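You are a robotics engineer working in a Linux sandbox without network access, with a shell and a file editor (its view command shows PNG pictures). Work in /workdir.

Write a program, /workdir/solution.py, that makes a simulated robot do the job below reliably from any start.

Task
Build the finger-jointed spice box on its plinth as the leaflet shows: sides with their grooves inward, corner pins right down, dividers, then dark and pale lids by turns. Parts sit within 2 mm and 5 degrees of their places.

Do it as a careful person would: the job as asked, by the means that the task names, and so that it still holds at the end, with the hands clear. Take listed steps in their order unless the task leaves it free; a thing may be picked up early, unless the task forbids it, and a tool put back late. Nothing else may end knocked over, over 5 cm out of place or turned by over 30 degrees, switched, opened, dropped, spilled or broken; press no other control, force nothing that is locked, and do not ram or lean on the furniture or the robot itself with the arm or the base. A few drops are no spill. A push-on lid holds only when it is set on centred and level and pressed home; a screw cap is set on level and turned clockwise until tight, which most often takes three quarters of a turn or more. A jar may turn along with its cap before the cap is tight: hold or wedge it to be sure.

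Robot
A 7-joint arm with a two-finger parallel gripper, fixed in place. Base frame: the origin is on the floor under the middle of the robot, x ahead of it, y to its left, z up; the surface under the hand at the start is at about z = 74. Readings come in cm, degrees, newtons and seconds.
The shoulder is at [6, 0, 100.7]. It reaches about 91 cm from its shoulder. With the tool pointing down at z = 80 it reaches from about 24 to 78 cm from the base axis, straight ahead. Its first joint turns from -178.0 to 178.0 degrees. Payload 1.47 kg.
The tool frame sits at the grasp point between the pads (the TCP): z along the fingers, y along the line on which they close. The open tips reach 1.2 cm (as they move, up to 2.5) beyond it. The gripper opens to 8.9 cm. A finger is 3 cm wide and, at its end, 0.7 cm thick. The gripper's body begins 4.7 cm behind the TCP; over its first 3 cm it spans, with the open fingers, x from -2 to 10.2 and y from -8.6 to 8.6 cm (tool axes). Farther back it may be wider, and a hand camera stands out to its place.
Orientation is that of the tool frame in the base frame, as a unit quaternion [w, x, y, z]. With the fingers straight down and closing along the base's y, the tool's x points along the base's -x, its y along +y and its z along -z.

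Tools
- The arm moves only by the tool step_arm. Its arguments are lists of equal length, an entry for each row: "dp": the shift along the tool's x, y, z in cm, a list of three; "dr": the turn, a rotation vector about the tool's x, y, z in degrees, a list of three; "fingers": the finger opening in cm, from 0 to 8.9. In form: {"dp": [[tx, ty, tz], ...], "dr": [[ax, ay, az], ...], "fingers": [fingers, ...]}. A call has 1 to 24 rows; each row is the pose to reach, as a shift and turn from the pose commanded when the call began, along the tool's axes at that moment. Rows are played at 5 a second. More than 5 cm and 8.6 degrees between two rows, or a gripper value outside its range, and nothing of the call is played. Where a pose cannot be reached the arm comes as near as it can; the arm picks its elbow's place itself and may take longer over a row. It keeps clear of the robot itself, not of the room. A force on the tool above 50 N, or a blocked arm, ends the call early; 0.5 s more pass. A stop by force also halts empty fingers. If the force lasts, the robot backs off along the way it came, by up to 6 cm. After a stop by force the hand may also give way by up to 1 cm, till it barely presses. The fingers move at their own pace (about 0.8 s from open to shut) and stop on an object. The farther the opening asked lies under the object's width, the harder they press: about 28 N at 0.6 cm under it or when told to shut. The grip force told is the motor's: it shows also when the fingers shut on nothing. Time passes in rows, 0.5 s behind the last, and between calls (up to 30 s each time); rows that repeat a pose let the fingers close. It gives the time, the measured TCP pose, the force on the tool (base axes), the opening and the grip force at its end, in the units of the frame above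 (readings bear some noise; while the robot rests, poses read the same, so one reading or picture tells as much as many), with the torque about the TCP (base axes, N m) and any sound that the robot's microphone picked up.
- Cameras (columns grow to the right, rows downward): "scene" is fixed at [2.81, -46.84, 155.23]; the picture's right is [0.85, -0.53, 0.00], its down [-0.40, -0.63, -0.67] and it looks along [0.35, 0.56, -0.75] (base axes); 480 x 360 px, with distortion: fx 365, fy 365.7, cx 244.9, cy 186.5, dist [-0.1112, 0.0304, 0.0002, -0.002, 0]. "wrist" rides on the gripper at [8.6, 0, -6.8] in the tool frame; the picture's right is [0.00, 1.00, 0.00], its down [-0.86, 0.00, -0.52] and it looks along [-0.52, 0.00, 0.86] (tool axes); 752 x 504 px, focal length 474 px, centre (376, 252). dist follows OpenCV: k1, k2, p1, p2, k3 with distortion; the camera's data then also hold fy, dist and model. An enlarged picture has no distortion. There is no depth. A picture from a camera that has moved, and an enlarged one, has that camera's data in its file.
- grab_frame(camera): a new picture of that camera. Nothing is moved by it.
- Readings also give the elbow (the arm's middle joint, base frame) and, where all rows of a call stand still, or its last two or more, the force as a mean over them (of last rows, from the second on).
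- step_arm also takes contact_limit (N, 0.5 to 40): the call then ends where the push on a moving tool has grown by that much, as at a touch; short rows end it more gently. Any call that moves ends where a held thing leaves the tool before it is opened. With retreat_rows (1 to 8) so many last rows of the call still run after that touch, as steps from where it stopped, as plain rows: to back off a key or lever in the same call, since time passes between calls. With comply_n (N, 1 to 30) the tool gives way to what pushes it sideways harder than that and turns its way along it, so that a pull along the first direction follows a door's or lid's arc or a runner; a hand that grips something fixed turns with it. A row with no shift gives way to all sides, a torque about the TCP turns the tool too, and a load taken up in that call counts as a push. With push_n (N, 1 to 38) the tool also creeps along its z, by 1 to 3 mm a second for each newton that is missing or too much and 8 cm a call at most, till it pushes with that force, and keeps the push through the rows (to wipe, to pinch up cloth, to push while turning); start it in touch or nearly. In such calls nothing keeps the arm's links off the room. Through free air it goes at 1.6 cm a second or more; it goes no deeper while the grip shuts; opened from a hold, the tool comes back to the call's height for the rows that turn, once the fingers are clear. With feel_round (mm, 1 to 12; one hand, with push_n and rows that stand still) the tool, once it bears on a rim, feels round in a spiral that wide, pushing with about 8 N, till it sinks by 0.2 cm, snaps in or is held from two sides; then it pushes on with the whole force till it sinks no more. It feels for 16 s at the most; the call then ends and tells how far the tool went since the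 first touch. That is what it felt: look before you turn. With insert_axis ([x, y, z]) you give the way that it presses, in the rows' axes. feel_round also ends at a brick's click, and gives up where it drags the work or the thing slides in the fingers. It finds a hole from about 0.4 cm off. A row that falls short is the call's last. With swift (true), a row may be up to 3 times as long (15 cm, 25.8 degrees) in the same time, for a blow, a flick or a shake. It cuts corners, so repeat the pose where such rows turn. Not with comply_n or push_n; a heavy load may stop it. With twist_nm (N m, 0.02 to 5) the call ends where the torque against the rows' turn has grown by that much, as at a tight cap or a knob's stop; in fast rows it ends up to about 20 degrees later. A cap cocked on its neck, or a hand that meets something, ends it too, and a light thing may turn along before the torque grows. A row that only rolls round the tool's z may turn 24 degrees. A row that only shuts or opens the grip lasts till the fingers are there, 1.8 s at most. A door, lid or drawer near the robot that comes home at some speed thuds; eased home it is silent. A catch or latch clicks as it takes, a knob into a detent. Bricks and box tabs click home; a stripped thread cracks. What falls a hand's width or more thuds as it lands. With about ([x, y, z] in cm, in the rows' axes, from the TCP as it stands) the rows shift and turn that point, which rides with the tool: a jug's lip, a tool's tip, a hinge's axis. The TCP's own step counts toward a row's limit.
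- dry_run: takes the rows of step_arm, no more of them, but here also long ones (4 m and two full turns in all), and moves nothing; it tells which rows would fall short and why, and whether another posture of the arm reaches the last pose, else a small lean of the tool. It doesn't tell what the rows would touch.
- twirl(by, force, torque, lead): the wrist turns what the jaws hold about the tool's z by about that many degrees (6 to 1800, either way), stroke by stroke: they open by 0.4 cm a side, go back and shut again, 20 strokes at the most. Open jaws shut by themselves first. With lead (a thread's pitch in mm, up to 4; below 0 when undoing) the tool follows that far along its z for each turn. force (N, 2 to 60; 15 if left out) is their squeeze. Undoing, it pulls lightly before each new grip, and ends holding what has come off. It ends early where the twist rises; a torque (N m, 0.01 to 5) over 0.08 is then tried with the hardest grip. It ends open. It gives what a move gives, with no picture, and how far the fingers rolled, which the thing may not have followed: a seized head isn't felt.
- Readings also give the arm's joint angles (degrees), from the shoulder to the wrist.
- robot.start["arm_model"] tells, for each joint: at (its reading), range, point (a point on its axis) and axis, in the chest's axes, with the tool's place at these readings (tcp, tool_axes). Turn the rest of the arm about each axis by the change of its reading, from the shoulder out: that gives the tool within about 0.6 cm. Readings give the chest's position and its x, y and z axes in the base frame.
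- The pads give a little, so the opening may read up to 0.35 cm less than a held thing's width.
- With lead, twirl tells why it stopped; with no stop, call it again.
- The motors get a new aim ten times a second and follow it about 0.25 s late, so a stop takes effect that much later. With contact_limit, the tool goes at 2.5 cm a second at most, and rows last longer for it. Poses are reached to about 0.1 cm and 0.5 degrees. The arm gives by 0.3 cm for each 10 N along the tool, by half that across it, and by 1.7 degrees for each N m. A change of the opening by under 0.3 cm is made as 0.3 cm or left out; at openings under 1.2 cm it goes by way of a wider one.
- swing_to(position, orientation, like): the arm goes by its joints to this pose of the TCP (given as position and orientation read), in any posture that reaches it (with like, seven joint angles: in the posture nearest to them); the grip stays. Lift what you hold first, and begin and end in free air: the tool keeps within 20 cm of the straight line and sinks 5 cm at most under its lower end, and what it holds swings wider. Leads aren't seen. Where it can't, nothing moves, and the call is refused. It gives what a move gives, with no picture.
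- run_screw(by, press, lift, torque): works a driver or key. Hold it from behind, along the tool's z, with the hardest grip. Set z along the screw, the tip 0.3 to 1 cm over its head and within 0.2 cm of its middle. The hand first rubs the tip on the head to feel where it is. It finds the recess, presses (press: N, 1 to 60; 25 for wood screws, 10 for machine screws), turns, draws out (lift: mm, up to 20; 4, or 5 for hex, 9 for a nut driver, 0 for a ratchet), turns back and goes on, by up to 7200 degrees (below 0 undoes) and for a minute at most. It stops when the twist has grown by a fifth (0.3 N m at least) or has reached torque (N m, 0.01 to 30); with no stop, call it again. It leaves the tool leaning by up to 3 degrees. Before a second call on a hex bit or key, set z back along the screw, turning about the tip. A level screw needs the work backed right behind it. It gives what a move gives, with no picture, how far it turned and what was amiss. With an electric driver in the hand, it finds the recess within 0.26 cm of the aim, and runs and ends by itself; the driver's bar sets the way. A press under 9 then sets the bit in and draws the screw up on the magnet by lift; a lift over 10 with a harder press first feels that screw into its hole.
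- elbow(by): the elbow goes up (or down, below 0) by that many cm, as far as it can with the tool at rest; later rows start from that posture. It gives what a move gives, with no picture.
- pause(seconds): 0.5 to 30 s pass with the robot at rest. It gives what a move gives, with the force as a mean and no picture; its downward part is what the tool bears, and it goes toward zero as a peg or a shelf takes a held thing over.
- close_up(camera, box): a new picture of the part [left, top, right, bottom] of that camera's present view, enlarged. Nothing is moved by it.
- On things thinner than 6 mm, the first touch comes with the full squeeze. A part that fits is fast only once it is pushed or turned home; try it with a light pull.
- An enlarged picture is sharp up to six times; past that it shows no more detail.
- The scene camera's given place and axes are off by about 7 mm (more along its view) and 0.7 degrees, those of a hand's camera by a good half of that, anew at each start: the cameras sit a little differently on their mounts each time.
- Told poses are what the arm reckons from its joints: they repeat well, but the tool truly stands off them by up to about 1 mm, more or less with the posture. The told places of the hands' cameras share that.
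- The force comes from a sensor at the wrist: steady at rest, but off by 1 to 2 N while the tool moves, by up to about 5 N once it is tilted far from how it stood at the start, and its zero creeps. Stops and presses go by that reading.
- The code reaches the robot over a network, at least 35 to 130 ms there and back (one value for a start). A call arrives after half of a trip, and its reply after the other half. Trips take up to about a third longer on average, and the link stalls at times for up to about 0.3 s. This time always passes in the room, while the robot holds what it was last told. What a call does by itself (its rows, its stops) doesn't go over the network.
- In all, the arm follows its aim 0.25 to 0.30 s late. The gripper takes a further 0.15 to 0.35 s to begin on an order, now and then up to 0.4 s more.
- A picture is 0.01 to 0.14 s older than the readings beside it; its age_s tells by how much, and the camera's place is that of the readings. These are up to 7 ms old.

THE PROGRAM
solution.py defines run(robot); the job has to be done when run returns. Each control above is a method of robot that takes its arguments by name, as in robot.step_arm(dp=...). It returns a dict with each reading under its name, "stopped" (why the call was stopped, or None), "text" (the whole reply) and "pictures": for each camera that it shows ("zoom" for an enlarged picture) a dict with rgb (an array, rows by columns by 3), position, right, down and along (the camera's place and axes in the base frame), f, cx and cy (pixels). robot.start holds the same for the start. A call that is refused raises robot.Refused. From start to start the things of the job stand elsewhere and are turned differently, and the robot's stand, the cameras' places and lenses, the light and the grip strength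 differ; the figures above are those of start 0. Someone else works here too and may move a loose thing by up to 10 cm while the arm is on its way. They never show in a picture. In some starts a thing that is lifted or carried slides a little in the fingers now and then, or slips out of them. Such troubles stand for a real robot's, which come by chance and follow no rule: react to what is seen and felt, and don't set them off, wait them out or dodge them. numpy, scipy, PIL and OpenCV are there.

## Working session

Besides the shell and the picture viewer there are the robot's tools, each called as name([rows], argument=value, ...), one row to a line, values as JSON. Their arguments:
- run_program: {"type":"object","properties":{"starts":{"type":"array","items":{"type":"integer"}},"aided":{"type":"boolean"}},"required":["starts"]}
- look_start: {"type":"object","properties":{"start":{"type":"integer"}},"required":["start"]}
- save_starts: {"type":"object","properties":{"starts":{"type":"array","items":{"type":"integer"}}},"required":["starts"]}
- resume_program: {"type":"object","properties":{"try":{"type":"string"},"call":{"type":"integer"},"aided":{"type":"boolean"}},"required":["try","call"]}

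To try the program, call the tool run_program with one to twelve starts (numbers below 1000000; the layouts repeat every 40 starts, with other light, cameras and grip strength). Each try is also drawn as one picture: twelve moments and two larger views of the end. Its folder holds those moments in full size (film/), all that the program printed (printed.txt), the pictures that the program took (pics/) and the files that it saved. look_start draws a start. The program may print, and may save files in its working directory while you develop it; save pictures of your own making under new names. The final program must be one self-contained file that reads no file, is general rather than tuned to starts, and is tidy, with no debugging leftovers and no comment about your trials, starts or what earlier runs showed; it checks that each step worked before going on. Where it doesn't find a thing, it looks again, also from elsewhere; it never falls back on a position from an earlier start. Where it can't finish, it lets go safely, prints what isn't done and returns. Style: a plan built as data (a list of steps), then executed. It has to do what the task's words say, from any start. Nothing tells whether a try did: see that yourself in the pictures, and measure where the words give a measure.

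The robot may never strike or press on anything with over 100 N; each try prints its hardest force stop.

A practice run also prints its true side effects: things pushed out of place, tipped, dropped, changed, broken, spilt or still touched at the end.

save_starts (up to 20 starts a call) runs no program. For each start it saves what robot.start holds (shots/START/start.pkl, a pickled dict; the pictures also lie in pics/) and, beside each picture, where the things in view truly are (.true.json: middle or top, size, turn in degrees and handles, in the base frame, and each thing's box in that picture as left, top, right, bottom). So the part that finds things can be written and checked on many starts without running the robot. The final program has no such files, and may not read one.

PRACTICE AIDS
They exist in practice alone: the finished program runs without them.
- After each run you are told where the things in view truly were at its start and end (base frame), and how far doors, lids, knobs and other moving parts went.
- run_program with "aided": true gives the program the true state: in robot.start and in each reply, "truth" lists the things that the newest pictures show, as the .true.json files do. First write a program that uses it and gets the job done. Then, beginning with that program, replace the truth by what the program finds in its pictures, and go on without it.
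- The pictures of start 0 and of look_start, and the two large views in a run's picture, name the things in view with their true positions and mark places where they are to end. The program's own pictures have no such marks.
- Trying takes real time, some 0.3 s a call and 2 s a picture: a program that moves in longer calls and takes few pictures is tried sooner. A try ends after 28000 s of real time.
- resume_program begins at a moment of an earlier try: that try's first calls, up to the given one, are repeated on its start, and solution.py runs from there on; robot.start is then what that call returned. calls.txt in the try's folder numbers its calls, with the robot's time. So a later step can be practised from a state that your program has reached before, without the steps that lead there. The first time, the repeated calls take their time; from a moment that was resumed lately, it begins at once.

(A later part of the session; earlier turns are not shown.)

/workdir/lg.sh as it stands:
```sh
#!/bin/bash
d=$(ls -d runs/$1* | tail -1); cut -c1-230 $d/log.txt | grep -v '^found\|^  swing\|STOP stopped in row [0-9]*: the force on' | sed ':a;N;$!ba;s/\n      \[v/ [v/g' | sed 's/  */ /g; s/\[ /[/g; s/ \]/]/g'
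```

run_program(starts=[67,69,72,77,78,79,80,81,82,83,84,85])

```text
start 67: the program ran to its end; ended at 1080 s after 604 calls; force stops 0; side effects: none; picture: runs/036_start67/film.png
truly, at the start (base frame, cm): long finger-jointed side middle [45.6, 53.1, 77.4], turned 91.0 degrees; short finger-jointed side middle [34.2, 53.0, 77.4], turned 91.0 degrees; long finger-jointed side middle [51.3, 53.2, 77.4], turned 91.0 degrees; short finger-jointed side middle [39.9, 53.1, 77.4], turned 91.0 degrees; long divider middle [56.8, 53.3, 76.7], turned -89.0 degrees; cross divider middle [35.0, -3.6, 77.1], turned -93.0 degrees; cross divider middle [39.8, -3.9, 77.1], turned -93.0 degrees; cross divider middle [44.6, -4.1, 77.1], turned -93.0 degrees; brass corner pin middle [43.9, -16.0, 78.8], turned -102.0 degrees; brass corner pin middle [48.6, -17.0, 78.8], turned -102.0 degrees; brass corner pin middle [42.9, -20.7, 78.8], turned -102.0 degrees; brass corner pin middle [47.6, -21.7, 78.8], turned -102.0 degrees; walnut bay lid middle [64.1, -5.0, 75.6], turned -90.0 degrees; pine bay lid middle [52.8, -3.5, 75.6], turned -77.0 degrees; walnut bay lid middle [58.8, -21.5, 75.6], turned -83.0 degrees; pine bay lid middle [84.0, -12.9, 75.6], turned -129.0 degrees
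truly, at the end (base frame, cm): long finger-jointed side middle [57.7, 20.2, 79.3], turned 90.0 degrees; short finger-jointed side middle [51.8, 31.7, 79.3], turned 180.0 degrees; long finger-jointed side middle [45.9, 20.2, 79.3], turned -90.0 degrees; short finger-jointed side middle [51.8, 8.8, 79.3], turned 0.0 degrees; cross divider middle [51.8, 20.2, 79.5], turned 0.0 degrees; cross divider middle [51.8, 25.7, 79.5], turned 0.0 degrees; cross divider middle [51.8, 14.7, 79.5], turned 0.0 degrees; brass corner pin middle [45.9, 8.8, 79.7], turned -78.0 degrees; brass corner pin middle [57.8, 8.8, 79.6], turned -76.0 degrees; brass corner pin middle [45.9, 31.7, 79.7], turned -54.0 degrees; brass corner pin middle [57.7, 31.7, 79.6], turned -45.0 degrees; walnut bay lid middle [51.8, 17.5, 83.3], turned 0.0 degrees; pine bay lid middle [51.7, 23.0, 83.3], turned 0.0 degrees; walnut bay lid middle [51.8, 28.5, 83.3], turned 0.0 degrees; pine bay lid middle [51.7, 12.0, 83.3], turned -180.0 degrees; walnut plinth middle [51.8, 20.3, 75.8], turned -90.0 degrees
far long side: stopped in row 12: the held thing left the tool; the commanded pose is now the measured one
the box is built

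start 69: the program ran to its end; ended at 1201 s after 668 calls; force stops 0; side effects: none; picture: runs/036_start69/film.png
truly, at the start (base frame, cm): long finger-jointed side middle [6.6, 59.8, 77.4], turned 141.0 degrees; short finger-jointed side middle [-0.6, 51.0, 77.4], turned 141.0 degrees; long finger-jointed side middle [10.2, 64.3, 77.4], turned 141.0 degrees; short finger-jointed side middle [3.0, 55.4, 77.4], turned 141.0 degrees; long divider middle [13.6, 68.6, 76.7], turned -39.0 degrees; cross divider middle [40.5, 9.2, 77.1], turned -46.0 degrees; cross divider middle [44.0, 12.5, 77.1], turned -46.0 degrees; cross divider middle [47.4, 15.9, 77.1], turned -46.0 degrees; brass corner pin middle [48.0, 0.1, 78.8], turned -33.0 degrees; brass corner pin middle [50.6, 4.1, 78.8], turned -33.0 degrees; brass corner pin middle [52.0, -2.5, 78.8], turned -33.0 degrees; brass corner pin middle [54.6, 1.5, 78.8], turned -33.0 degrees; walnut bay lid middle [71.1, 34.9, 75.6], turned -126.0 degrees; pine bay lid middle [55.5, 26.8, 75.6], turned -20.0 degrees; walnut bay lid middle [65.6, 16.3, 75.6], turned -37.0 degrees; pine bay lid middle [80.6, 23.3, 75.6], turned -39.0 degrees
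truly, at the end (base frame, cm): long finger-jointed side middle [37.1, 44.6, 79.3], turned 135.0 degrees; short finger-jointed side middle [41.0, 32.3, 79.3], turned 45.0 degrees; long finger-jointed side middle [28.7, 36.2, 79.3], turned -45.0 degrees; short finger-jointed side middle [24.8, 48.5, 79.3], turned -135.0 degrees; cross divider middle [32.9, 40.4, 79.5], turned 45.0 degrees; cross divider middle [29.0, 44.2, 79.5], turned 45.0 degrees; cross divider middle [36.8, 36.5, 79.5], turned 45.0 degrees; brass corner pin middle [20.6, 44.3, 79.6], turned 42.0 degrees; brass corner pin middle [45.2, 36.4, 79.6], turned 12.0 degrees; brass corner pin middle [36.9, 28.1, 79.6], turned 12.0 degrees; brass corner pin middle [29.0, 52.7, 79.6], turned 41.0 degrees; walnut bay lid middle [34.9, 38.5, 83.3], turned -135.0 degrees; pine bay lid middle [31.0, 42.3, 83.3], turned 44.0 degrees; walnut bay lid middle [27.1, 46.2, 83.3], turned 44.0 degrees; pine bay lid middle [38.8, 34.5, 83.3], turned 45.0 degrees; walnut plinth middle [32.9, 40.3, 75.8], turned -45.0 degrees
near long side: stopped in row 4: the held thing left the tool; the commanded pose is now the measured one
dark lid on bay 3: stopped in row 6: the held thing left the tool; the commanded pose is now the measured one
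the box is built

start 72: the program ran to its end; ended at 1010 s after 560 calls; force stops 0; side effects: none; picture: runs/036_start72/film.png
truly, at the start (base frame, cm): long finger-jointed side middle [48.8, 49.1, 77.4], turned 92.0 degrees; short finger-jointed side middle [37.4, 48.6, 77.4], turned 92.0 degrees; long finger-jointed side middle [54.5, 49.3, 77.4], turned 92.0 degrees; short finger-jointed side middle [43.1, 48.8, 77.4], turned 92.0 degrees; long divider middle [60.0, 49.5, 76.7], turned -88.0 degrees; cross divider middle [34.3, -7.5, 77.1], turned -92.0 degrees; cross divider middle [39.1, -7.7, 77.1], turned -92.0 degrees; cross divider middle [43.9, -7.8, 77.1], turned -92.0 degrees; brass corner pin middle [40.4, -22.9, 78.8], turned -108.0 degrees; brass corner pin middle [45.0, -24.4, 78.8], turned -108.0 degrees; brass corner pin middle [38.9, -27.5, 78.8], turned -108.0 degrees; brass corner pin middle [43.5, -29.0, 78.8], turned -108.0 degrees; walnut bay lid middle [63.8, -13.5, 75.6], turned -108.0 degrees; pine bay lid middle [52.2, -12.7, 75.6], turned 113.0 degrees; walnut bay lid middle [54.1, -27.5, 75.6], turned -122.0 degrees; pine bay lid middle [71.4, -29.5, 75.6], turned -106.0 degrees
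truly, at the end (base frame, cm): long finger-jointed side middle [57.8, 15.3, 79.3], turned 90.0 degrees; short finger-jointed side middle [51.9, 3.8, 79.3], turned 0.0 degrees; long finger-jointed side middle [45.9, 15.3, 79.3], turned -90.0 degrees; short finger-jointed side middle [51.8, 26.8, 79.3], turned -180.0 degrees; cross divider middle [51.8, 15.3, 79.5], turned 0.0 degrees; cross divider middle [51.8, 9.8, 79.5], turned 0.0 degrees; brass corner pin middle [57.7, 26.8, 79.6], turned -48.0 degrees; brass corner pin middle [45.9, 26.7, 79.6], turned -48.0 degrees; brass corner pin middle [57.8, 3.8, 79.6], turned -79.0 degrees; brass corner pin middle [46.0, 3.8, 79.6], turned -79.0 degrees; walnut bay lid middle [51.8, 12.6, 83.3], turned -1.0 degrees; pine bay lid middle [51.8, 18.1, 83.3], turned 180.0 degrees; walnut bay lid middle [51.9, 23.5, 83.3], turned 0.0 degrees; pine bay lid middle [51.9, 7.1, 83.3], turned -1.0 degrees; walnut plinth middle [51.8, 15.3, 75.8], turned -90.0 degrees; small slotted board middle [39.0, -7.6, 74.9], turned -92.0 degrees
the box is built

start 77: the program ran to its end; ended at 1340 s after 687 calls; force stops 0; side effects: none; picture: runs/036_start77/film.png
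truly, at the start (base frame, cm): long finger-jointed side middle [38.4, 58.4, 77.4], turned 95.0 degrees; short finger-jointed side middle [27.0, 57.4, 77.4], turned 95.0 degrees; long finger-jointed side middle [44.1, 58.8, 77.4], turned 95.0 degrees; short finger-jointed side middle [32.7, 57.9, 77.4], turned 95.0 degrees; long divider middle [49.6, 59.3, 76.7], turned -85.0 degrees; cross divider middle [26.5, 3.5, 77.1], turned -109.0 degrees; cross divider middle [31.0, 1.9, 77.1], turned -109.0 degrees; cross divider middle [35.5, 0.3, 77.1], turned -109.0 degrees; brass corner pin middle [28.8, -12.6, 78.8], turned -87.0 degrees; brass corner pin middle [33.6, -12.3, 78.8], turned -87.0 degrees; brass corner pin middle [29.0, -17.4, 78.8], turned -87.0 degrees; walnut bay lid middle [66.7, -1.5, 75.6], turned -173.0 degrees; pine bay lid middle [43.8, 3.1, 75.6], turned -90.0 degrees; walnut bay lid middle [42.0, -15.2, 75.6], turned -65.0 degrees; pine bay lid middle [55.9, -8.4, 75.6], turned -91.0 degrees; drilled pin block middle [31.3, -14.9, 75.8], turned -87.0 degrees
truly, at the end (base frame, cm): long finger-jointed side middle [47.8, 25.4, 79.3], turned 90.0 degrees; short finger-jointed side middle [41.8, 36.8, 79.3], turned 180.0 degrees; long finger-jointed side middle [35.8, 25.3, 79.3], turned -90.0 degrees; short finger-jointed side middle [41.8, 13.8, 79.3], turned 0.0 degrees; cross divider middle [41.8, 25.3, 79.5], turned -180.0 degrees; cross divider middle [41.7, 19.9, 79.5], turned -180.0 degrees; brass corner pin middle [35.9, 36.8, 79.7], turned 4.0 degrees; brass corner pin middle [35.9, 13.9, 79.7], turned -27.0 degrees; brass corner pin middle [47.7, 13.9, 79.7], turned -27.0 degrees; brass corner pin middle [47.7, 36.8, 79.7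], turned -29.0 degrees; walnut bay lid middle [41.7, 22.6, 83.3], turned -180.0 degrees; pine bay lid middle [41.9, 17.1, 83.3], turned 0.0 degrees; walnut bay lid middle [41.8, 33.6, 83.3], turned 0.0 degrees; pine bay lid middle [41.8, 28.1, 83.3], turned 0.0 degrees; walnut plinth middle [41.8, 25.3, 75.8], turned -90.0 degrees; small slotted board middle [30.9, 2.0, 74.9], turned -108.0 degrees
cross divider 2: stopped in row 6: the held thing left the tool; the commanded pose is now the measured one
the box is built

start 78: the program ran to its end; ended at 2280 s after 1105 calls; force stops 0; side effects: none; picture: runs/036_start78/film.png
truly, at the start (base frame, cm): long finger-jointed side middle [11.6, 64.1, 77.4], turned 127.0 degrees; short finger-jointed side middle [2.5, 57.1, 77.4], turned 127.0 degrees; long finger-jointed side middle [16.1, 67.5, 77.4], turned 127.0 degrees; short finger-jointed side middle [7.0, 60.6, 77.4], turned 127.0 degrees; long divider middle [20.5, 70.9, 76.7], turned -53.0 degrees; cross divider middle [40.1, 16.9, 77.1], turned -53.0 degrees; cross divider middle [44.0, 19.8, 77.1], turned -53.0 degrees; cross divider middle [47.9, 22.6, 77.1], turned -53.0 degrees; brass corner pin middle [50.7, 8.0, 78.8], turned -58.0 degrees; brass corner pin middle [54.7, 10.6, 78.8], turned -58.0 degrees; brass corner pin middle [53.2, 3.9, 78.8], turned -58.0 degrees; brass corner pin middle [57.3, 6.5, 78.8], turned -58.0 degrees; walnut bay lid middle [62.6, 35.1, 75.6], turned -38.0 degrees; pine bay lid middle [56.7, 28.8, 75.6], turned -35.0 degrees; walnut bay lid middle [68.9, 18.4, 75.6], turned 136.0 degrees; pine bay lid middle [75.5, 44.1, 75.6], turned 110.0 degrees
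truly, at the end (base frame, cm): long finger-jointed side middle [40.6, 48.1, 79.3], turned 135.0 degrees; short finger-jointed side middle [44.6, 35.8, 79.3], turned 45.0 degrees; long finger-jointed side middle [32.2, 39.7, 79.3], turned -45.0 degrees; short finger-jointed side middle [28.3, 52.0, 79.3], turned -135.0 degrees; cross divider middle [36.4, 43.9, 79.6], turned 45.0 degrees; cross divider middle [32.5, 47.8, 79.5], turned 45.0 degrees; cross divider middle [40.3, 40.1, 79.5], turned 45.0 degrees; brass corner pin middle [32.5, 56.2, 79.7], turned 17.0 degrees; brass corner pin middle [40.4, 31.7, 79.7], turned -12.0 degrees; brass corner pin middle [48.7, 40.0, 79.7], turned -10.0 degrees; brass corner pin middle [24.2, 47.8, 79.7], turned 17.0 degrees; walnut bay lid middle [38.3, 42.0, 83.3], turned 45.0 degrees; pine bay lid middle [34.4, 45.9, 83.3], turned 44.0 degrees; walnut bay lid middle [30.6, 49.8, 83.3], turned -135.0 degrees; pine bay lid middle [42.2, 38.1, 83.3], turned -135.0 degrees; walnut plinth middle [36.5, 43.8, 75.8], turned -45.0 degrees
far long side: stopped in row 11: the held thing left the tool; the commanded pose is now the measured one
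corner pin 1: the pin is not right down
corner pin 1: the left short side stands off its place
corner pin 4: the pin cannot be taken as it lies
corner pin 4: the pin cannot be taken as it lies
dark lid on bay 3: stopped in row 5: the held thing left the tool; the commanded pose is now the measured one
pale lid on bay 4: the pale lid is not where it was seen
the box is built

start 79: the program ran to its end; ended at 1089 s after 612 calls; force stops 0; side effects: none; picture: runs/036_start79/film.png
truly, at the start (base frame, cm): long finger-jointed side middle [46.4, 43.2, 77.4], turned 95.0 degrees; short finger-jointed side middle [35.0, 42.3, 77.4], turned 95.0 degrees; long finger-jointed side middle [52.1, 43.7, 77.4], turned 95.0 degrees; short finger-jointed side middle [40.7, 42.8, 77.4], turned 95.0 degrees; long divider middle [57.5, 44.1, 76.7], turned -85.0 degrees; cross divider middle [28.6, -15.0, 77.1], turned -87.0 degrees; cross divider middle [33.4, -14.7, 77.1], turned -87.0 degrees; cross divider middle [38.2, -14.4, 77.1], turned -87.0 degrees; brass corner pin middle [30.8, -28.0, 78.8], turned -94.0 degrees; brass corner pin middle [35.6, -28.3, 78.8], turned -94.0 degrees; brass corner pin middle [30.5, -32.8, 78.8], turned -94.0 degrees; brass corner pin middle [35.3, -33.1, 78.8], turned -94.0 degrees; walnut bay lid middle [62.8, -11.0, 75.6], turned -84.0 degrees; pine bay lid middle [48.1, -14.3, 75.6], turned -98.0 degrees; walnut bay lid middle [50.0, -29.5, 75.6], turned -92.0 degrees; pine bay lid middle [66.0, -30.3, 75.6], turned 51.0 degrees
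truly, at the end (base frame, cm): long finger-jointed side middle [52.8, 10.2, 79.3], turned 90.0 degrees; short finger-jointed side middle [46.9, -1.2, 79.3], turned 0.0 degrees; long finger-jointed side middle [40.9, 10.3, 79.3], turned -90.0 degrees; short finger-jointed side middle [46.8, 21.7, 79.3], turned -180.0 degrees; cross divider middle [46.8, 10.3, 79.5], turned 0.0 degrees; cross divider middle [46.8, 15.8, 79.6], turned 0.0 degrees; cross divider middle [46.8, 4.8, 79.5], turned 0.0 degrees; brass corner pin middle [40.9, -1.2, 79.6], turned -33.0 degrees; brass corner pin middle [52.7, -1.2, 79.6], turned -56.0 degrees; brass corner pin middle [40.9, 21.7, 79.6], turned -4.0 degrees; brass corner pin middle [52.7, 21.7, 79.6], turned -11.0 degrees; walnut bay lid middle [46.9, 7.5, 83.3], turned 0.0 degrees; pine bay lid middle [46.9, 13.0, 83.3], turned 0.0 degrees; walnut bay lid middle [46.9, 18.5, 83.3], turned -1.0 degrees; pine bay lid middle [46.9, 2.0, 83.3], turned 1.0 degrees; walnut plinth middle [46.8, 10.3, 75.8], turned -90.0 degrees
pale lid on bay 2: the pale lid is not where it was seen
the box is built

start 80: the program ran to its end; ended at 1154 s after 621 calls; force stops 0; side effects: none; picture: runs/036_start80/film.png
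truly, at the start (base frame, cm): long finger-jointed side middle [38.8, 53.4, 77.4], turned 95.0 degrees; short finger-jointed side middle [27.4, 52.3, 77.4], turned 95.0 degrees; long finger-jointed side middle [44.4, 53.9, 77.4], turned 95.0 degrees; short finger-jointed side middle [33.1, 52.8, 77.4], turned 95.0 degrees; long divider middle [49.9, 54.4, 76.7], turned -85.0 degrees; cross divider middle [24.6, -4.6, 77.1], turned -93.0 degrees; cross divider middle [29.4, -4.9, 77.1], turned -93.0 degrees; cross divider middle [34.2, -5.1, 77.1], turned -93.0 degrees; brass corner pin middle [27.9, -15.4, 78.8], turned -89.0 degrees; brass corner pin middle [32.7, -15.3, 78.8], turned -89.0 degrees; brass corner pin middle [27.9, -20.2, 78.8], turned -89.0 degrees; brass corner pin middle [32.7, -20.1, 78.8], turned -89.0 degrees; walnut bay lid middle [62.2, -2.6, 75.6], turned -92.0 degrees; pine bay lid middle [48.6, -5.8, 75.6], turned -65.0 degrees; walnut bay lid middle [49.3, -21.8, 75.6], turned -91.0 degrees; pine bay lid middle [72.3, -14.5, 75.6], turned -82.0 degrees
truly, at the end (base frame, cm): long finger-jointed side middle [47.7, 20.3, 79.3], turned 90.0 degrees; short finger-jointed side middle [41.8, 31.8, 79.3], turned 180.0 degrees; long finger-jointed side middle [35.9, 20.3, 79.3], turned -90.0 degrees; short finger-jointed side middle [41.8, 8.8, 79.3], turned 0.0 degrees; cross divider middle [41.8, 20.3, 79.5], turned 0.0 degrees; cross divider middle [41.8, 25.8, 79.5], turned 0.0 degrees; cross divider middle [41.8, 14.8, 79.5], turned 0.0 degrees; brass corner pin middle [47.7, 31.8, 79.6], turned -27.0 degrees; brass corner pin middle [35.9, 31.8, 79.7], turned 2.0 degrees; brass corner pin middle [47.7, 8.8, 79.6], turned -87.0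 degrees; brass corner pin middle [35.9, 8.8, 79.6], turned -30.0 degrees; walnut bay lid middle [41.8, 17.5, 83.3], turned 0.0 degrees; pine bay lid middle [41.8, 23.0, 83.3], turned 0.0 degrees; walnut bay lid middle [41.8, 28.6, 83.3], turned 1.0 degrees; pine bay lid middle [41.8, 12.1, 83.3], turned -1.0 degrees; walnut plinth middle [41.8, 20.3, 75.8], turned -90.0 degrees
left short side: the near long side stands off its place
the box is built

start 81: the program ran to its end; ended at 1152 s after 639 calls; force stops 0; side effects: none; picture: runs/036_start81/film.png
truly, at the start (base frame, cm): long finger-jointed side middle [42.5, 51.5, 77.4], turned 84.0 degrees; short finger-jointed side middle [31.2, 52.6, 77.4], turned 84.0 degrees; long finger-jointed side middle [48.2, 50.9, 77.4], turned 84.0 degrees; short finger-jointed side middle [36.9, 52.0, 77.4], turned 84.0 degrees; long divider middle [53.7, 50.4, 76.7], turned -96.0 degrees; cross divider middle [29.1, -4.9, 77.1], turned -91.0 degrees; cross divider middle [33.9, -4.9, 77.1], turned -91.0 degrees; cross divider middle [38.7, -5.0, 77.1], turned -91.0 degrees; brass corner pin middle [34.4, -16.5, 78.8], turned -91.0 degrees; brass corner pin middle [39.2, -16.6, 78.8], turned -91.0 degrees; brass corner pin middle [34.3, -21.3, 78.8], turned -91.0 degrees; brass corner pin middle [39.1, -21.4, 78.8], turned -91.0 degrees; walnut bay lid middle [68.6, 1.0, 75.6], turned -105.0 degrees; pine bay lid middle [52.5, -5.7, 75.6], turned -93.0 degrees; walnut bay lid middle [49.1, -26.1, 75.6], turned 138.0 degrees; pine bay lid middle [70.7, -17.0, 75.6], turned -118.0 degrees
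truly, at the end (base frame, cm): long finger-jointed side middle [52.7, 20.3, 79.3], turned 90.0 degrees; short finger-jointed side middle [46.8, 31.8, 79.3], turned 180.0 degrees; long finger-jointed side middle [40.8, 20.4, 79.3], turned -90.0 degrees; short finger-jointed side middle [46.7, 8.8, 79.3], turned 0.0 degrees; cross divider middle [46.8, 20.4, 79.6], turned 0.0 degrees; cross divider middle [46.8, 25.9, 79.5], turned 0.0 degrees; cross divider middle [46.7, 14.8, 79.6], turned 0.0 degrees; brass corner pin middle [40.9, 31.8, 79.7], turned -31.0 degrees; brass corner pin middle [40.9, 8.9, 79.6], turned -57.0 degrees; brass corner pin middle [52.7, 8.8, 79.6], turned -58.0 degrees; brass corner pin middle [52.7, 31.8, 79.7], turned -30.0 degrees; walnut bay lid middle [46.8, 17.6, 83.3], turned 0.0 degrees; pine bay lid middle [46.8, 23.1, 83.3], turned 0.0 degrees; walnut bay lid middle [46.7, 28.6, 83.3], turned 179.0 degrees; pine bay lid middle [46.8, 12.1, 83.3], turned 0.0 degrees; walnut plinth middle [46.8, 20.3, 75.8], turned -90.0 degrees
the box is built

start 82: the program ran to its end; ended at 1897 s after 917 calls; force stops 0; side effects: none; picture: runs/036_start82/film.png
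truly, at the start (base frame, cm): long finger-jointed side middle [2.2, 68.4, 77.4], turned 141.0 degrees; short finger-jointed side middle [-5.0, 59.5, 77.4], turned 141.0 degrees; long finger-jointed side middle [5.8, 72.8, 77.4], turned 141.0 degrees; short finger-jointed side middle [-1.4, 64.0, 77.4], turned 141.0 degrees; long divider middle [9.2, 77.1, 76.7], turned -39.0 degrees; cross divider middle [31.8, 21.4, 77.1], turned -60.0 degrees; cross divider middle [36.0, 23.8, 77.1], turned -60.0 degrees; cross divider middle [40.2, 26.2, 77.1], turned -60.0 degrees; brass corner pin middle [46.9, 15.1, 78.8], turned -51.0 degrees; brass corner pin middle [50.6, 18.1, 78.8], turned -51.0 degrees; brass corner pin middle [49.9, 11.3, 78.8], turned -51.0 degrees; brass corner pin middle [53.6, 14.3, 78.8], turned -51.0 degrees; walnut bay lid middle [52.5, 38.0, 75.6], turned -52.0 degrees; pine bay lid middle [44.7, 34.1, 75.6], turned -38.0 degrees; walnut bay lid middle [58.5, 25.7, 75.6], turned -45.0 degrees; pine bay lid middle [67.0, 36.5, 75.6], turned 144.0 degrees
truly, at the end (base frame, cm): long finger-jointed side middle [30.0, 51.6, 79.3], turned 135.0 degrees; short finger-jointed side middle [34.0, 39.3, 79.3], turned 45.0 degrees; long finger-jointed side middle [21.7, 43.2, 79.3], turned -45.0 degrees; short finger-jointed side middle [17.7, 55.5, 79.3], turned -135.0 degrees; cross divider middle [29.7, 43.5, 79.5], turned -135.0 degrees; cross divider middle [21.9, 51.3, 79.5], turned -135.0 degrees; cross divider middle [25.8, 47.4, 79.5], turned -135.0 degrees; brass corner pin middle [21.9, 59.7, 79.7], turned -5.0 degrees; brass corner pin middle [13.6, 51.3, 79.6], turned -3.0 degrees; brass corner pin middle [38.1, 43.5, 79.7], turned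 -11.0 degrees; brass corner pin middle [29.8, 35.2, 79.6], turned -35.0 degrees; walnut bay lid middle [27.7, 45.5, 83.3], turned 45.0 degrees; pine bay lid middle [23.8, 49.4, 83.3], turned 45.0 degrees; walnut bay lid middle [20.0, 53.3, 83.3], turned 45.0 degrees; pine bay lid middle [31.7, 41.6, 83.3], turned 46.0 degrees; walnut plinth middle [25.8, 47.4, 75.8], turned -45.0 degrees
cross divider 1: stopped in row 5: the held thing left the tool; the commanded pose is now the measured one
cross divider 2: stopped in row 6: the held thing left the tool; the commanded pose is now the measured one
cross divider 2: the fingers met something at the cross divider
cross divider 2: the fingers met something at the cross divider
dark lid on bay 3: the dark lid is not where it was seen
the box is built

start 83: the program ran to its end; ended at 1084 s after 575 calls; force stops 0; side effects: none; picture: runs/036_start83/film.png
truly, at the start (base frame, cm): long finger-jointed side middle [43.0, 47.4, 77.4], turned 89.0 degrees; short finger-jointed side middle [31.6, 47.6, 77.4], turned 89.0 degrees; long finger-jointed side middle [48.7, 47.3, 77.4], turned 89.0 degrees; short finger-jointed side middle [37.3, 47.5, 77.4], turned 89.0 degrees; long divider middle [54.2, 47.2, 76.7], turned -91.0 degrees; cross divider middle [26.0, -6.8, 77.1], turned -106.0 degrees; cross divider middle [30.6, -8.1, 77.1], turned -106.0 degrees; cross divider middle [35.2, -9.4, 77.1], turned -106.0 degrees; brass corner pin middle [27.2, -23.9, 78.8], turned -77.0 degrees; brass corner pin middle [31.8, -22.8, 78.8], turned -77.0 degrees; brass corner pin middle [28.3, -28.6, 78.8], turned -77.0 degrees; walnut bay lid middle [60.8, -14.7, 75.6], turned -6.0 degrees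; pine bay lid middle [48.1, -10.4, 75.6], turned -114.0 degrees; walnut bay lid middle [47.5, -28.2, 75.6], turned 89.0 degrees; pine bay lid middle [65.9, -29.8, 75.6], turned -114.0 degrees; small slotted board middle [30.6, -8.1, 74.9], turned -106.0 degrees
truly, at the end (base frame, cm): long finger-jointed side middle [47.8, 15.3, 79.3], turned 90.0 degrees; short finger-jointed side middle [41.8, 26.7, 79.3], turned -180.0 degrees; long finger-jointed side middle [35.9, 15.2, 79.3], turned -90.0 degrees; short finger-jointed side middle [41.9, 3.8, 79.3], turned 0.0 degrees; cross divider middle [41.8, 15.3, 79.5], turned 0.0 degrees; cross divider middle [41.8, 9.7, 79.6], turned 0.0 degrees; brass corner pin middle [36.0, 3.8, 79.7], turned -11.0 degrees; brass corner pin middle [47.7, 26.7, 79.6], turned -18.0 degrees; brass corner pin middle [35.9, 26.7, 79.6], turned 16.0 degrees; brass corner pin middle [47.8, 3.9, 79.7], turned -12.0 degrees; walnut bay lid middle [41.9, 12.5, 83.3], turned 0.0 degrees; pine bay lid middle [41.9, 7.0, 83.3], turned 0.0 degrees; walnut bay lid middle [41.8, 23.5, 83.3], turned -180.0 degrees; pine bay lid middle [41.9, 18.0, 83.3], turned 0.0 degrees; walnut plinth middle [41.8, 15.2, 75.8], turned -90.0 degrees; small slotted board middle [30.6, -8.1, 74.9], turned -106.0 degrees
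the box is built

start 84: the program ran to its end; ended at 1732 s after 937 calls; force stops 0; side effects: none; picture: runs/036_start84/film.png
truly, at the start (base frame, cm): long finger-jointed side middle [42.5, 51.7, 77.4], turned 100.0 degrees; short finger-jointed side middle [31.3, 49.8, 77.4], turned 100.0 degrees; long finger-jointed side middle [48.2, 52.7, 77.4], turned 100.0 degrees; short finger-jointed side middle [36.9, 50.7, 77.4], turned 100.0 degrees; long divider middle [53.6, 53.6, 76.7], turned -80.0 degrees; cross divider middle [31.9, -2.2, 77.1], turned -96.0 degrees; cross divider middle [36.6, -2.7, 77.1], turned -96.0 degrees; cross divider middle [41.4, -3.2, 77.1], turned -96.0 degrees; brass corner pin middle [30.7, -19.7, 78.8], turned -84.0 degrees; brass corner pin middle [35.5, -19.2, 78.8], turned -84.0 degrees; brass corner pin middle [31.2, -24.5, 78.8], turned -84.0 degrees; brass corner pin middle [36.0, -24.0, 78.8], turned -84.0 degrees; walnut bay lid middle [66.8, 1.7, 75.6], turned -125.0 degrees; pine bay lid middle [52.4, -9.0, 75.6], turned -82.0 degrees; walnut bay lid middle [46.5, -21.7, 75.6], turned 153.0 degrees; pine bay lid middle [65.7, -18.0, 75.6], turned 112.0 degrees
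truly, at the end (base frame, cm): long finger-jointed side middle [52.7, 20.2, 79.3], turned 90.0 degrees; short finger-jointed side middle [46.8, 8.8, 79.3], turned 0.0 degrees; long finger-jointed side middle [40.9, 20.2, 79.3], turned -90.0 degrees; short finger-jointed side middle [46.8, 31.7, 79.3], turned -180.0 degrees; cross divider middle [46.8, 20.2, 79.5], turned 180.0 degrees; cross divider middle [46.8, 25.7, 79.6], turned 0.0 degrees; brass corner pin middle [52.7, 31.7, 79.6], turned -25.0 degrees; brass corner pin middle [40.9, 31.7, 79.6], turned -25.0 degrees; brass corner pin middle [52.7, 8.7, 79.7], turned -56.0 degrees; brass corner pin middle [40.9, 8.8, 79.6], turned -56.0 degrees; walnut bay lid middle [46.8, 17.5, 83.3], turned 180.0 degrees; pine bay lid middle [46.7, 12.0, 83.3], turned 0.0 degrees; walnut bay lid middle [46.8, 28.5, 83.3], turned -180.0 degrees; pine bay lid middle [46.7, 23.0, 83.3], turned 180.0 degrees; walnut plinth middle [46.8, 20.3, 75.8], turned -90.0 degrees; small slotted board middle [36.5, -2.7, 74.9], turned -97.0 degrees
cross divider 3: stopped in row 5: the held thing left the tool; the commanded pose is now the measured one
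cross divider 3: stopped in row 6: the held thing left the tool; the commanded pose is now the measured one
cross divider 3: the cross divider does not go in
dark lid on bay 1: the dark lid is not where it was seen
pale lid on bay 4: stopped in row 5: the held thing left the tool; the commanded pose is now the measured one
the box is built

start 85: the program ran to its end; ended at 1093 s after 622 calls; force stops 0; side effects: none; picture: runs/036_start85/film.png
truly, at the start (base frame, cm): long finger-jointed side middle [3.8, 70.8, 77.4], turned 128.0 degrees; short finger-jointed side middle [-5.2, 63.8, 77.4], turned 128.0 degrees; long finger-jointed side middle [8.3, 74.3, 77.4], turned 128.0 degrees; short finger-jointed side middle [-0.7, 67.3, 77.4], turned 128.0 degrees; long divider middle [12.7, 77.6, 76.7], turned -52.0 degrees; cross divider middle [38.0, 22.3, 77.1], turned -35.0 degrees; cross divider middle [40.8, 26.2, 77.1], turned -35.0 degrees; cross divider middle [43.5, 30.2, 77.1], turned -35.0 degrees; walnut bay lid middle [55.6, 48.6, 75.6], turned -62.0 degrees; pine bay lid middle [50.3, 37.6, 75.6], turned 124.0 degrees; walnut bay lid middle [64.3, 30.4, 75.6], turned -40.0 degrees; pine bay lid middle [73.5, 45.0, 75.6], turned 157.0 degrees; walnut plinth middle [29.4, 50.9, 75.8], turned -45.0 degrees; slotted board middle [3.6, 70.6, 74.9], turned -52.0 degrees
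truly, at the end (base frame, cm): long finger-jointed side middle [33.6, 55.1, 79.3], turned 135.0 degrees; short finger-jointed side middle [37.5, 42.9, 79.3], turned 45.0 degrees; long finger-jointed side middle [25.2, 46.8, 79.3], turned -45.0 degrees; short finger-jointed side middle [21.2, 59.0, 79.3], turned -135.0 degrees; cross divider middle [29.3, 50.9, 79.5], turned 45.0 degrees; cross divider middle [33.3, 47.1, 79.5], turned 45.0 degrees; brass corner pin middle [33.3, 38.7, 79.6], turned -31.0 degrees; brass corner pin middle [17.1, 54.9, 79.6], turned -2.0 degrees; brass corner pin middle [25.5, 63.2, 79.6], turned 32.0 degrees; brass corner pin middle [41.7, 47.1, 79.7], turned -31.0 degrees; walnut bay lid middle [31.3, 49.0, 83.3], turned 45.0 degrees; pine bay lid middle [27.5, 52.9, 83.3], turned -135.0 degrees; walnut bay lid middle [23.6, 56.8, 83.3], turned 45.0 degrees; pine bay lid middle [35.2, 45.1, 83.3], turned -135.0 degrees; walnut plinth middle [29.4, 50.9, 75.8], turned -45.0 degrees; small slotted board middle [40.6, 26.0, 74.9], turned -34.0 degrees
dark lid on bay 3: the dark lid is not where it was seen
the box is built
```

```bash
cd /workdir && ./lg.sh 036_start80 | cut -c1-190 | awk '/== left short side/{f=1} f' | head -40; echo ......; ./lg.sh 036_start78 | cut -c1-190 | awk '/== corner pin 1/{f=1} /== long divider/{f=0} f' | head -130
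```

```text
== left short side 201.4
 (state 2)
choice 3.1 True [27.26 52.43 74.29] [-0. -0. 95.1] grasp [-0. -0. 6.22] [180. -0. 0.] 1.4 goal [11.45 0. 0.] [0. 0. 90.]
 sight 0.95 [0.01 -0.01 0.08] [0.07 -0.01 0.03] [v020]
 sight 0.96 [-0.04 0.02 -0.03] [0.12 -0.16 0.01] [v021]
 gripped 1.4 28.1 [-0.3 0.3 0.5] [v022]
 lined up [0.12 0. 0.] [-0.02 -0.06 0.]
 hold 0.95 0.87 [0. 0.04 -0.06] [-0.01 0.25 -0.09]
 box [-0.06 -0.02] 0.018 [v023]
 hold 0.94 0.84 [-0. 0.01 0.] [-0.01 0.04 -0.08]
 box [-0.05 -0.01] -0.008 [v024]
 hold 0.94 0.82 [0. 0. 0.] [-0.01 -0.02 -0.05]
 box [-0.09 -0.03] -0.01 [v025]
 ledge -0.01 [-0.2 0.3 0.8] aim-tool [-0.01 -0.08 -0.02]
 slid [-0.4 0.4 0.6] [-0.05 0.01 0.07]
 inspect [0.05 -0.08]1.0 [-0.32 0.05]0.9 [0.17 0.07]1.0 [v026]
TROUBLE the near long side stands off its place
== near long side 264.4
 (state 3) [v027]
 rack rack 0.97 [-0.01 0.01 -0.] [0. 0. -0.01] [-0.06 0.03 -0.] [-0. 0. -0.01] [v028]
 rack small rack 0.92 [0. -0.01 -0.] [0. -0. 0.06] [0.03 0.04 -0.] [-0. -0. 0.06]
 examine long side [35.79 18.57 73.85] [v029]
 identify [(0.49, 0.29), (0.38, 0.22), (0.56, 0.28), (0.55, 0.28), (0.94, 0.32)]
 level 0.939 0.945 0.119
 inspect [0.03 -0.08]0.9 [0.17 0.07]1.0 [v030]
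choice 0.6 True [35.78 19.98 76.11] [0. 0. -89.7] grasp [0. 0. 6.22] [0. 180. 0.] 1.4 goal [-0. 5.9 0.] [0. 0. 180.]
 sight 0.99 [0.05 0.02 0.03] [0.01 -0. -0.04] [v031]
 sight 0.99 [-0.06 0.03 0.06] [0.17 0.22 -0.07] [v032]
 gripped 1.4 28.0 [-0.7 0. 1.6] [v033]
 lined up [0. 0. 0.] [0. 0. 0.]
 hold 0.95 0.68 [-0. -0.03 0.01] [0. 0.04 0.05]
 box [-0. -0.01] 0.008 [v034]
 inspect [0.03 -0.09]1.0 [-0. 0.09]0.9 [0.15 0.05]1.0 [v035]
== right short side 359.2
 (state 4)
choice 0.2 True [32.92 52.95 74.3] [-0. -0. 95.2] grasp [-0. -0. 6.22] [180. -0. 0.] 1.4 goal [-11.45 -0. 0.] [-0. 0. -90.]
 sight 0.95 [-0.02 -0.03 -0.01] [0.07 -0.04 -0.06] [v036]
 sight 0.97 [-0.01 0.01 0.] [0.1 -0.01 -0.02] [v037]
 gripped 1.4 27.9 [-0.5 0.3 0.9] [v038]
 lined up [0.11 0.03 0.] [-0.08 -0.01 0.]
......
== corner pin 1 391.2
 (state 5)
 pushed near long side [-0.01 -0.02 -0.03] [-0.8 -1. 0.2]
 inspect [0.05 -0.03]1.0 [0.03 0.07]1.0 [0.1 0.1]1.0 [-0.07 0.04]1.0 [v040]
choice 0.9 True [53.13 3.99 74.4] [-0. 0. -180.] grasp [-0. 0. 9.82] [0. 180. 0.] 1.1 goal [11.45 5.9 -0.9] [-0. -0. 120.]
 sight 0.65 [0.01 0.03 -0.06] [-0.01 -0.06 -0.02] [v041]
 sight 0.8 [0.01 0.05 0.01] [0.22 -0.03 -0.03] [v042]
 gripped 1.07 27.8 [-0.2 -1.1 0.3] [v043]
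 lined up [0.07 -0.07 0.] [0.03 -0.15 0.]
 lean -12.2 0.154
 hold 0.58 0.64 [1.74 0. 0.26] [0. -12.2 0.01]
 box [-0.01 -0.05] -0.002 [v044]
 lowered (0, 0, 0) 0.411 [-2.1 3.6 3.2] [0.21, -0.09, 0.01] aim-tool [0. -0.27 -0.26]
 SOUND : thud
 pressed 2.5 False -0.8 -0.835 [-0.1 -0.5 0.7]
TROUBLE the pin is not right down
== corner pin 1 463.9
 (state 6) [v045]
 rack rack 0.98 [-0.03 -0.02 -0.] [0. 0. 0.01] [-0.03 -0.03 -0.] [-0. 0. 0.01] [v046]
 rack small rack 1.0 [-0.02 -0.01 -0.] [0. -0. 0.01] [-0.05 -0.01 -0.] [0. -0. 0.01]
 examine pin [20.63 48.67 73.8] [v047]
 identify [(0.88, 0.4), (0.88, 0.39), (0.87, 0.39), (0.87, 0.39), (0.61, -0.14)]
 level 0.876 0.73 5.398
 inspect [-0.01 -0.02]1.0 [-0.28 0.12]1.0 [0.1 0.17]1.0 [-0.27 0.]1.0 [v048]
TROUBLE the left short side stands off its place
== left short side 523.9
 (state 7) [v049]
 rack rack 0.99 [-0. -0.01 -0.] [0. -0. 0.02] [0.05 -0.1 -0.] [-0. 0. 0.02] [v050]
 rack small rack 1.0 [0. 0.01 -0.] [-0. 0. 0.01] [0.01 -0.09 -0.] [-0. 0. 0.01]
 examine short side [28.01 51.96 73.8] [v051]
 identify [(0.52, -1.96), (0.44, 0.06), (0.52, 0.04), (0.45, 0.12), (0.92, 0.23)]
 level 0.917 0.917 0.059
 examine short side [44.58 35.74 73.8] [v052]
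 identify [(0.55, 0.01), (0.48, 0.04), (0.44, 0.06), (0.43, 0.13), (0.96, 0.2)]
 level 0.963 0.959 0.145
 inspect [-0.02 -0.05]1.0 [-0.28 0.09]1.0 [v053]
choice 0.2 True [28.11 51.93 76.13] [-0. 0. -133.2] grasp [0. 0. 6.22] [0. 180. 0.] 1.4 goal [11.45 0. 0.] [-0. 0. 90.]
 sight 0.99 [-0.03 0.03 0.05] [0.06 0.05 -0.14] [v054]
 sight 0.99 [-0. -0. -0.02] [0.03 -0. 0.21] [v055]
 gripped 1.39 28.1 [-0.2 -1.2 0.8] [v056]
 lined up [0.17 0.28 0.] [0.04 0.01 0.]
 hold 0.88 0.67 [0.01 -0.04 0.05] [0.01 -0.09 -0.07]
 box [-0.04 0.03] 0.042 [v057]
 inspect [-0.02 -0.04]0.9 [-0.28 0.1]0.9 [-0. 0.18]1.0 [v058]
== right short side 656.7
 (state 8) [v059]
 rack rack 0.99 [-0.03 -0.04 -0.] [0. -0. 0.03] [-0.1 0.02 -0.] [-0. 0. 0.03] [v060]
 rack small rack 1.0 [0. 0.01 -0.] [0. -0. 0.03] [-0.06 -0.04 -0.] [0. -0. 0.03]
 examine pin [20.8 48.56 73.8] [v061]
 identify [(0.88, 0.43), (0.89, 0.39), (0.89, 0.39), (0.88, 0.39), (0.89, 0.43)]
 level 0.887 0.732 4.495
 examine short side [44.61 35.7 73.8] [v062]
 identify [(0.46, 0.01), (0.48, 0.06), (0.51, -1.98), (0.54, 0.18), (0.96, 0.19)]
 level 0.964 0.962 0.203
 inspect [0.02 -0.04]1.0 [-0.25 0.1]1.0 [0.03 0.17]1.0 [v063]
choice 0.0 True [44.65 35.63 76.12] [-0. 0. 46.5] grasp [-0. -0. 6.22] [180. -0. 0.] 1.4 goal [-11.45 0. 0.] [0. -0. -90.]
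 sight 0.97 [-0. -0.01 0.03] [0.04 -0.01 -0.01] [v064]
 sight 0.97 [0.01 0. 0.01] [0.04 -0.05 0.01] [v065]
 gripped 1.39 27.9 [-0.6 -0.7 0.3] [v066]
 lined up [0.13 0.02 0.] [-0.01 -0.26 0.]
 hold 0.87 0.73 [0.04 0.04 0.01] [-0. 0.02 -0.02]
 box [-0.06 -0.] -0.033 [v067]
 inspect [-0.02 -0.05]1.0 [-0.06 0.1]1.0 [0.01 0.18]1.0 [-0.13 -0.03]1.0 [v068]
== corner pin 1 781.8
 (state 9) [v069]
 rack rack 0.99 [-0.02 0. -0.] [0. -0. 0.] [0.03 0.15 -0.] [0. 0. 0.] [v070]
 rack small rack 1.0 [0.03 -0.02 -0.] [-0. 0. 0.02] [0.02 -0.06 -0.] [-0. 0. 0.02]
 examine pin [19.91 50.2 73.8] [v071]
 identify [(0.9, 0.38), (0.9, 0.39), (0.88, 0.39), (0.9, 0.4), (0.9, 0.41)]
 level 0.9 0.723 4.98
 inspect [-0.02 -0.03]1.0 [-0.05 0.1]1.0 [0.01 0.18]1.0 [-0.12 -0.02]1.0 [v072]
choice 0.9 True [57.18 6.52 74.4] [0. 0. 180.] grasp [-0. 0. 9.82] [0. 180. 0.] 1.1 goal [11.45 5.9 -0.9] [-0. -0. 120.]
 sight 0.57 [-0.03 0.02 -0.05] [-0.02 -0.04 0.01] [v073]
 sight 0.77 [0.05 0.01 0.] [0.08 -0.02 0.01] [v074]
 gripped 1.07 28.0 [-0.2 -1.2 0.4] [v075]
 lined up [0.2 -0.05 0.] [0.15 -0.11 0.]
 lean 0.2 0.803
 hold 0.74 0.73 [-0. -0. 0.04] [0. 0. -0.]
 box [0. -0.01] 0.016 [v076]
 lowered (0, 0, 0) 0.158 [-0.1 -1.5 0.1] [0.17, -0.12, 0.0] aim-tool [-0.01 0.07 -0.01]
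 pressed 2.5 True 0.027 0.045 [-0.4 -1. 0.9]
 inspect [-0.01 -0.07]1.0 [0.03 0.05]1.0 [0.02 -0.02]1.0 [-0.11 -0.04]1.0 [v077]
== corner pin 2 903.4
 (state 10) [v078]
 rack rack 0.99 [-0.01 -0.01 -0.] [0. 0. 0.05] [-0.07 -0.03 -0.] [-0. 0. 0.05] [v079]
 rack small rack 1.0 [0.01 -0.02 -0.] [-0. -0. -0.04] [-0.08 0.1 -0.] [-0. -0. -0.04]
 examine pin [19.75 50.43 73.8] [v080]
 identify [(0.88, 0.39), (0.88, 0.38), (0.89, 0.38), (0.89, 0.38), (0.88, 0.4)]
 level 0.876 0.726 5.019
 inspect [-0.02 -0.07]1.0 [0.02 0.06]0.9 [0.02 -0.]1.0 [-0.12 -0.04]1.0 [v081]
choice 0.9 True [50.59 8.05 74.4] [0. -0. 180.] grasp [-0. 0. 9.82] [0. 180. 0.] 1.1 goal [11.45 -5.9 -0.9] [-0. -0. 120.]
 sight 0.79 [-0.02 0.02 -0.05] [-0.01 -0.06 0.] [v082]
 sight 0.89 [0.02 0.01 0.03] [0.1 0. 0.01] [v083]
 gripped 1.07 28.2 [-0.4 -1.3 0.5] [v084]
 lined up [-0.01 0.03 0.] [0.01 0.02 0.]
 lean 0.2 0.95
 hold 0.5 0.54 [0. -0. 0.02] [-0. 0. 0.]
 box [-0. 0.01] 0.012 [v085]
 lowered (0, 0, 0) 0.147 [-0.6 -1.6 0.3] [0.22, -0.15, -0.01] aim-tool [-0.06 0.06 0.]
 pressed 2.5 True 0.02 0.035 [-0.5 -1.3 0.7]
 inspect [0.04 -0.07]1.0 [0.02 0.06]1.0 [0.05 0.]1.0 [-0.12 -0.03]1.0 [v086]
== corner pin 3 1032.7
 (state 11) [v087]
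 rack rack 0.98 [-0.02 -0.02 -0.] [0. 0. 0.03] [0. 0.09 -0.] [0. 0. 0.03] [v088]
 rack small rack 1.0 [0.03 0.01 -0.] [-0. 0. -0.02] [-0.09 0.06 -0.] [-0. 0. -0.02]
 examine pin [19.92 50.17 73.8] [v089]
 identify [(0.91, 0.4), (0.89, 0.4), (0.9, 0.4), (0.9, 0.39), (0.9, 0.42)]
 level 0.9 0.716 4.958
 inspect [0.05 -0.08]1.0 [0.04 0.05]1.0 [0.06 -0.02]1.0 [-0.1 -0.03]1.0 [v090]
choice 0.9 True [54.7 10.58 74.4] [0. -0. -180.] grasp [-0. 0. 9.82] [0. 180. 0.] 1.1 goal [-11.45 5.9 -0.9] [-0. 0. 90.]
 sight 0.78 [0.02 0. -0.06] [0.03 -0.07 -0.01] [v091]
 sight 0.87 [0.03 0.03 0.03] [0.23 -0.01 0.] [v092]
 gripped 1.07 27.5 [-1. -2. -0.1] [v093]
 lined up [0.09 -0.04 0.] [-0.03 0.1 0.]
 lean -0.2 0.315
 hold 0.67 0.66 [0. -0. 0.02] [-0. 0. 0.]
 box [0. 0.] -0.014 [v094]
 lowered (0, 0, 0) 0.145 [0.2 -2.7 -0.4] [0.18, -0.17, -0.01] aim-tool [0.01 0.03 0.]
 pressed 2.5 True 0.025 0.055 [-0.7 -1.9 0.9]
 inspect [0.06 -0.07]1.0 [0.04 0.03]0.9 [0.07 -0.01]1.0 [-0.12 -0.04]1.0 [v095]
== corner pin 4 1167.6
 (state 12) [v096]
 rack rack 1.0 [-0.02 -0.02 -0.] [0. -0. 0.01] [0.04 -0.12 -0.] [-0. 0. 0.01] [v097]
 rack small rack 1.0 [0.03 0.03 -0.] [0. 0. 0.02] [-0.07 -0.06 -0.] [0. 0. 0.02]
 examine pin [19.93 50.11 73.8] [v098]
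 identify [(0.9, 0.4), (0.89, 0.4), (0.87, 0.39), (0.9, 0.4), (0.89, 0.43)]
 level 0.887 0.736 4.894
 inspect [0.05 -0.07]1.0 [0.02 0.01]0.9 [0.04 -0.02]1.0 [-0.13 -0.05]1.0 [v099]
 pushed right short side [0. -0.05 -0.01] [0.7 -1.9 0.2]
 inspect [0.04 -0.07]1.0 [0.03 0.03]0.9 [0.04 -0.01]1.0 [-0.04 -0.05]1.0 [v100]
```

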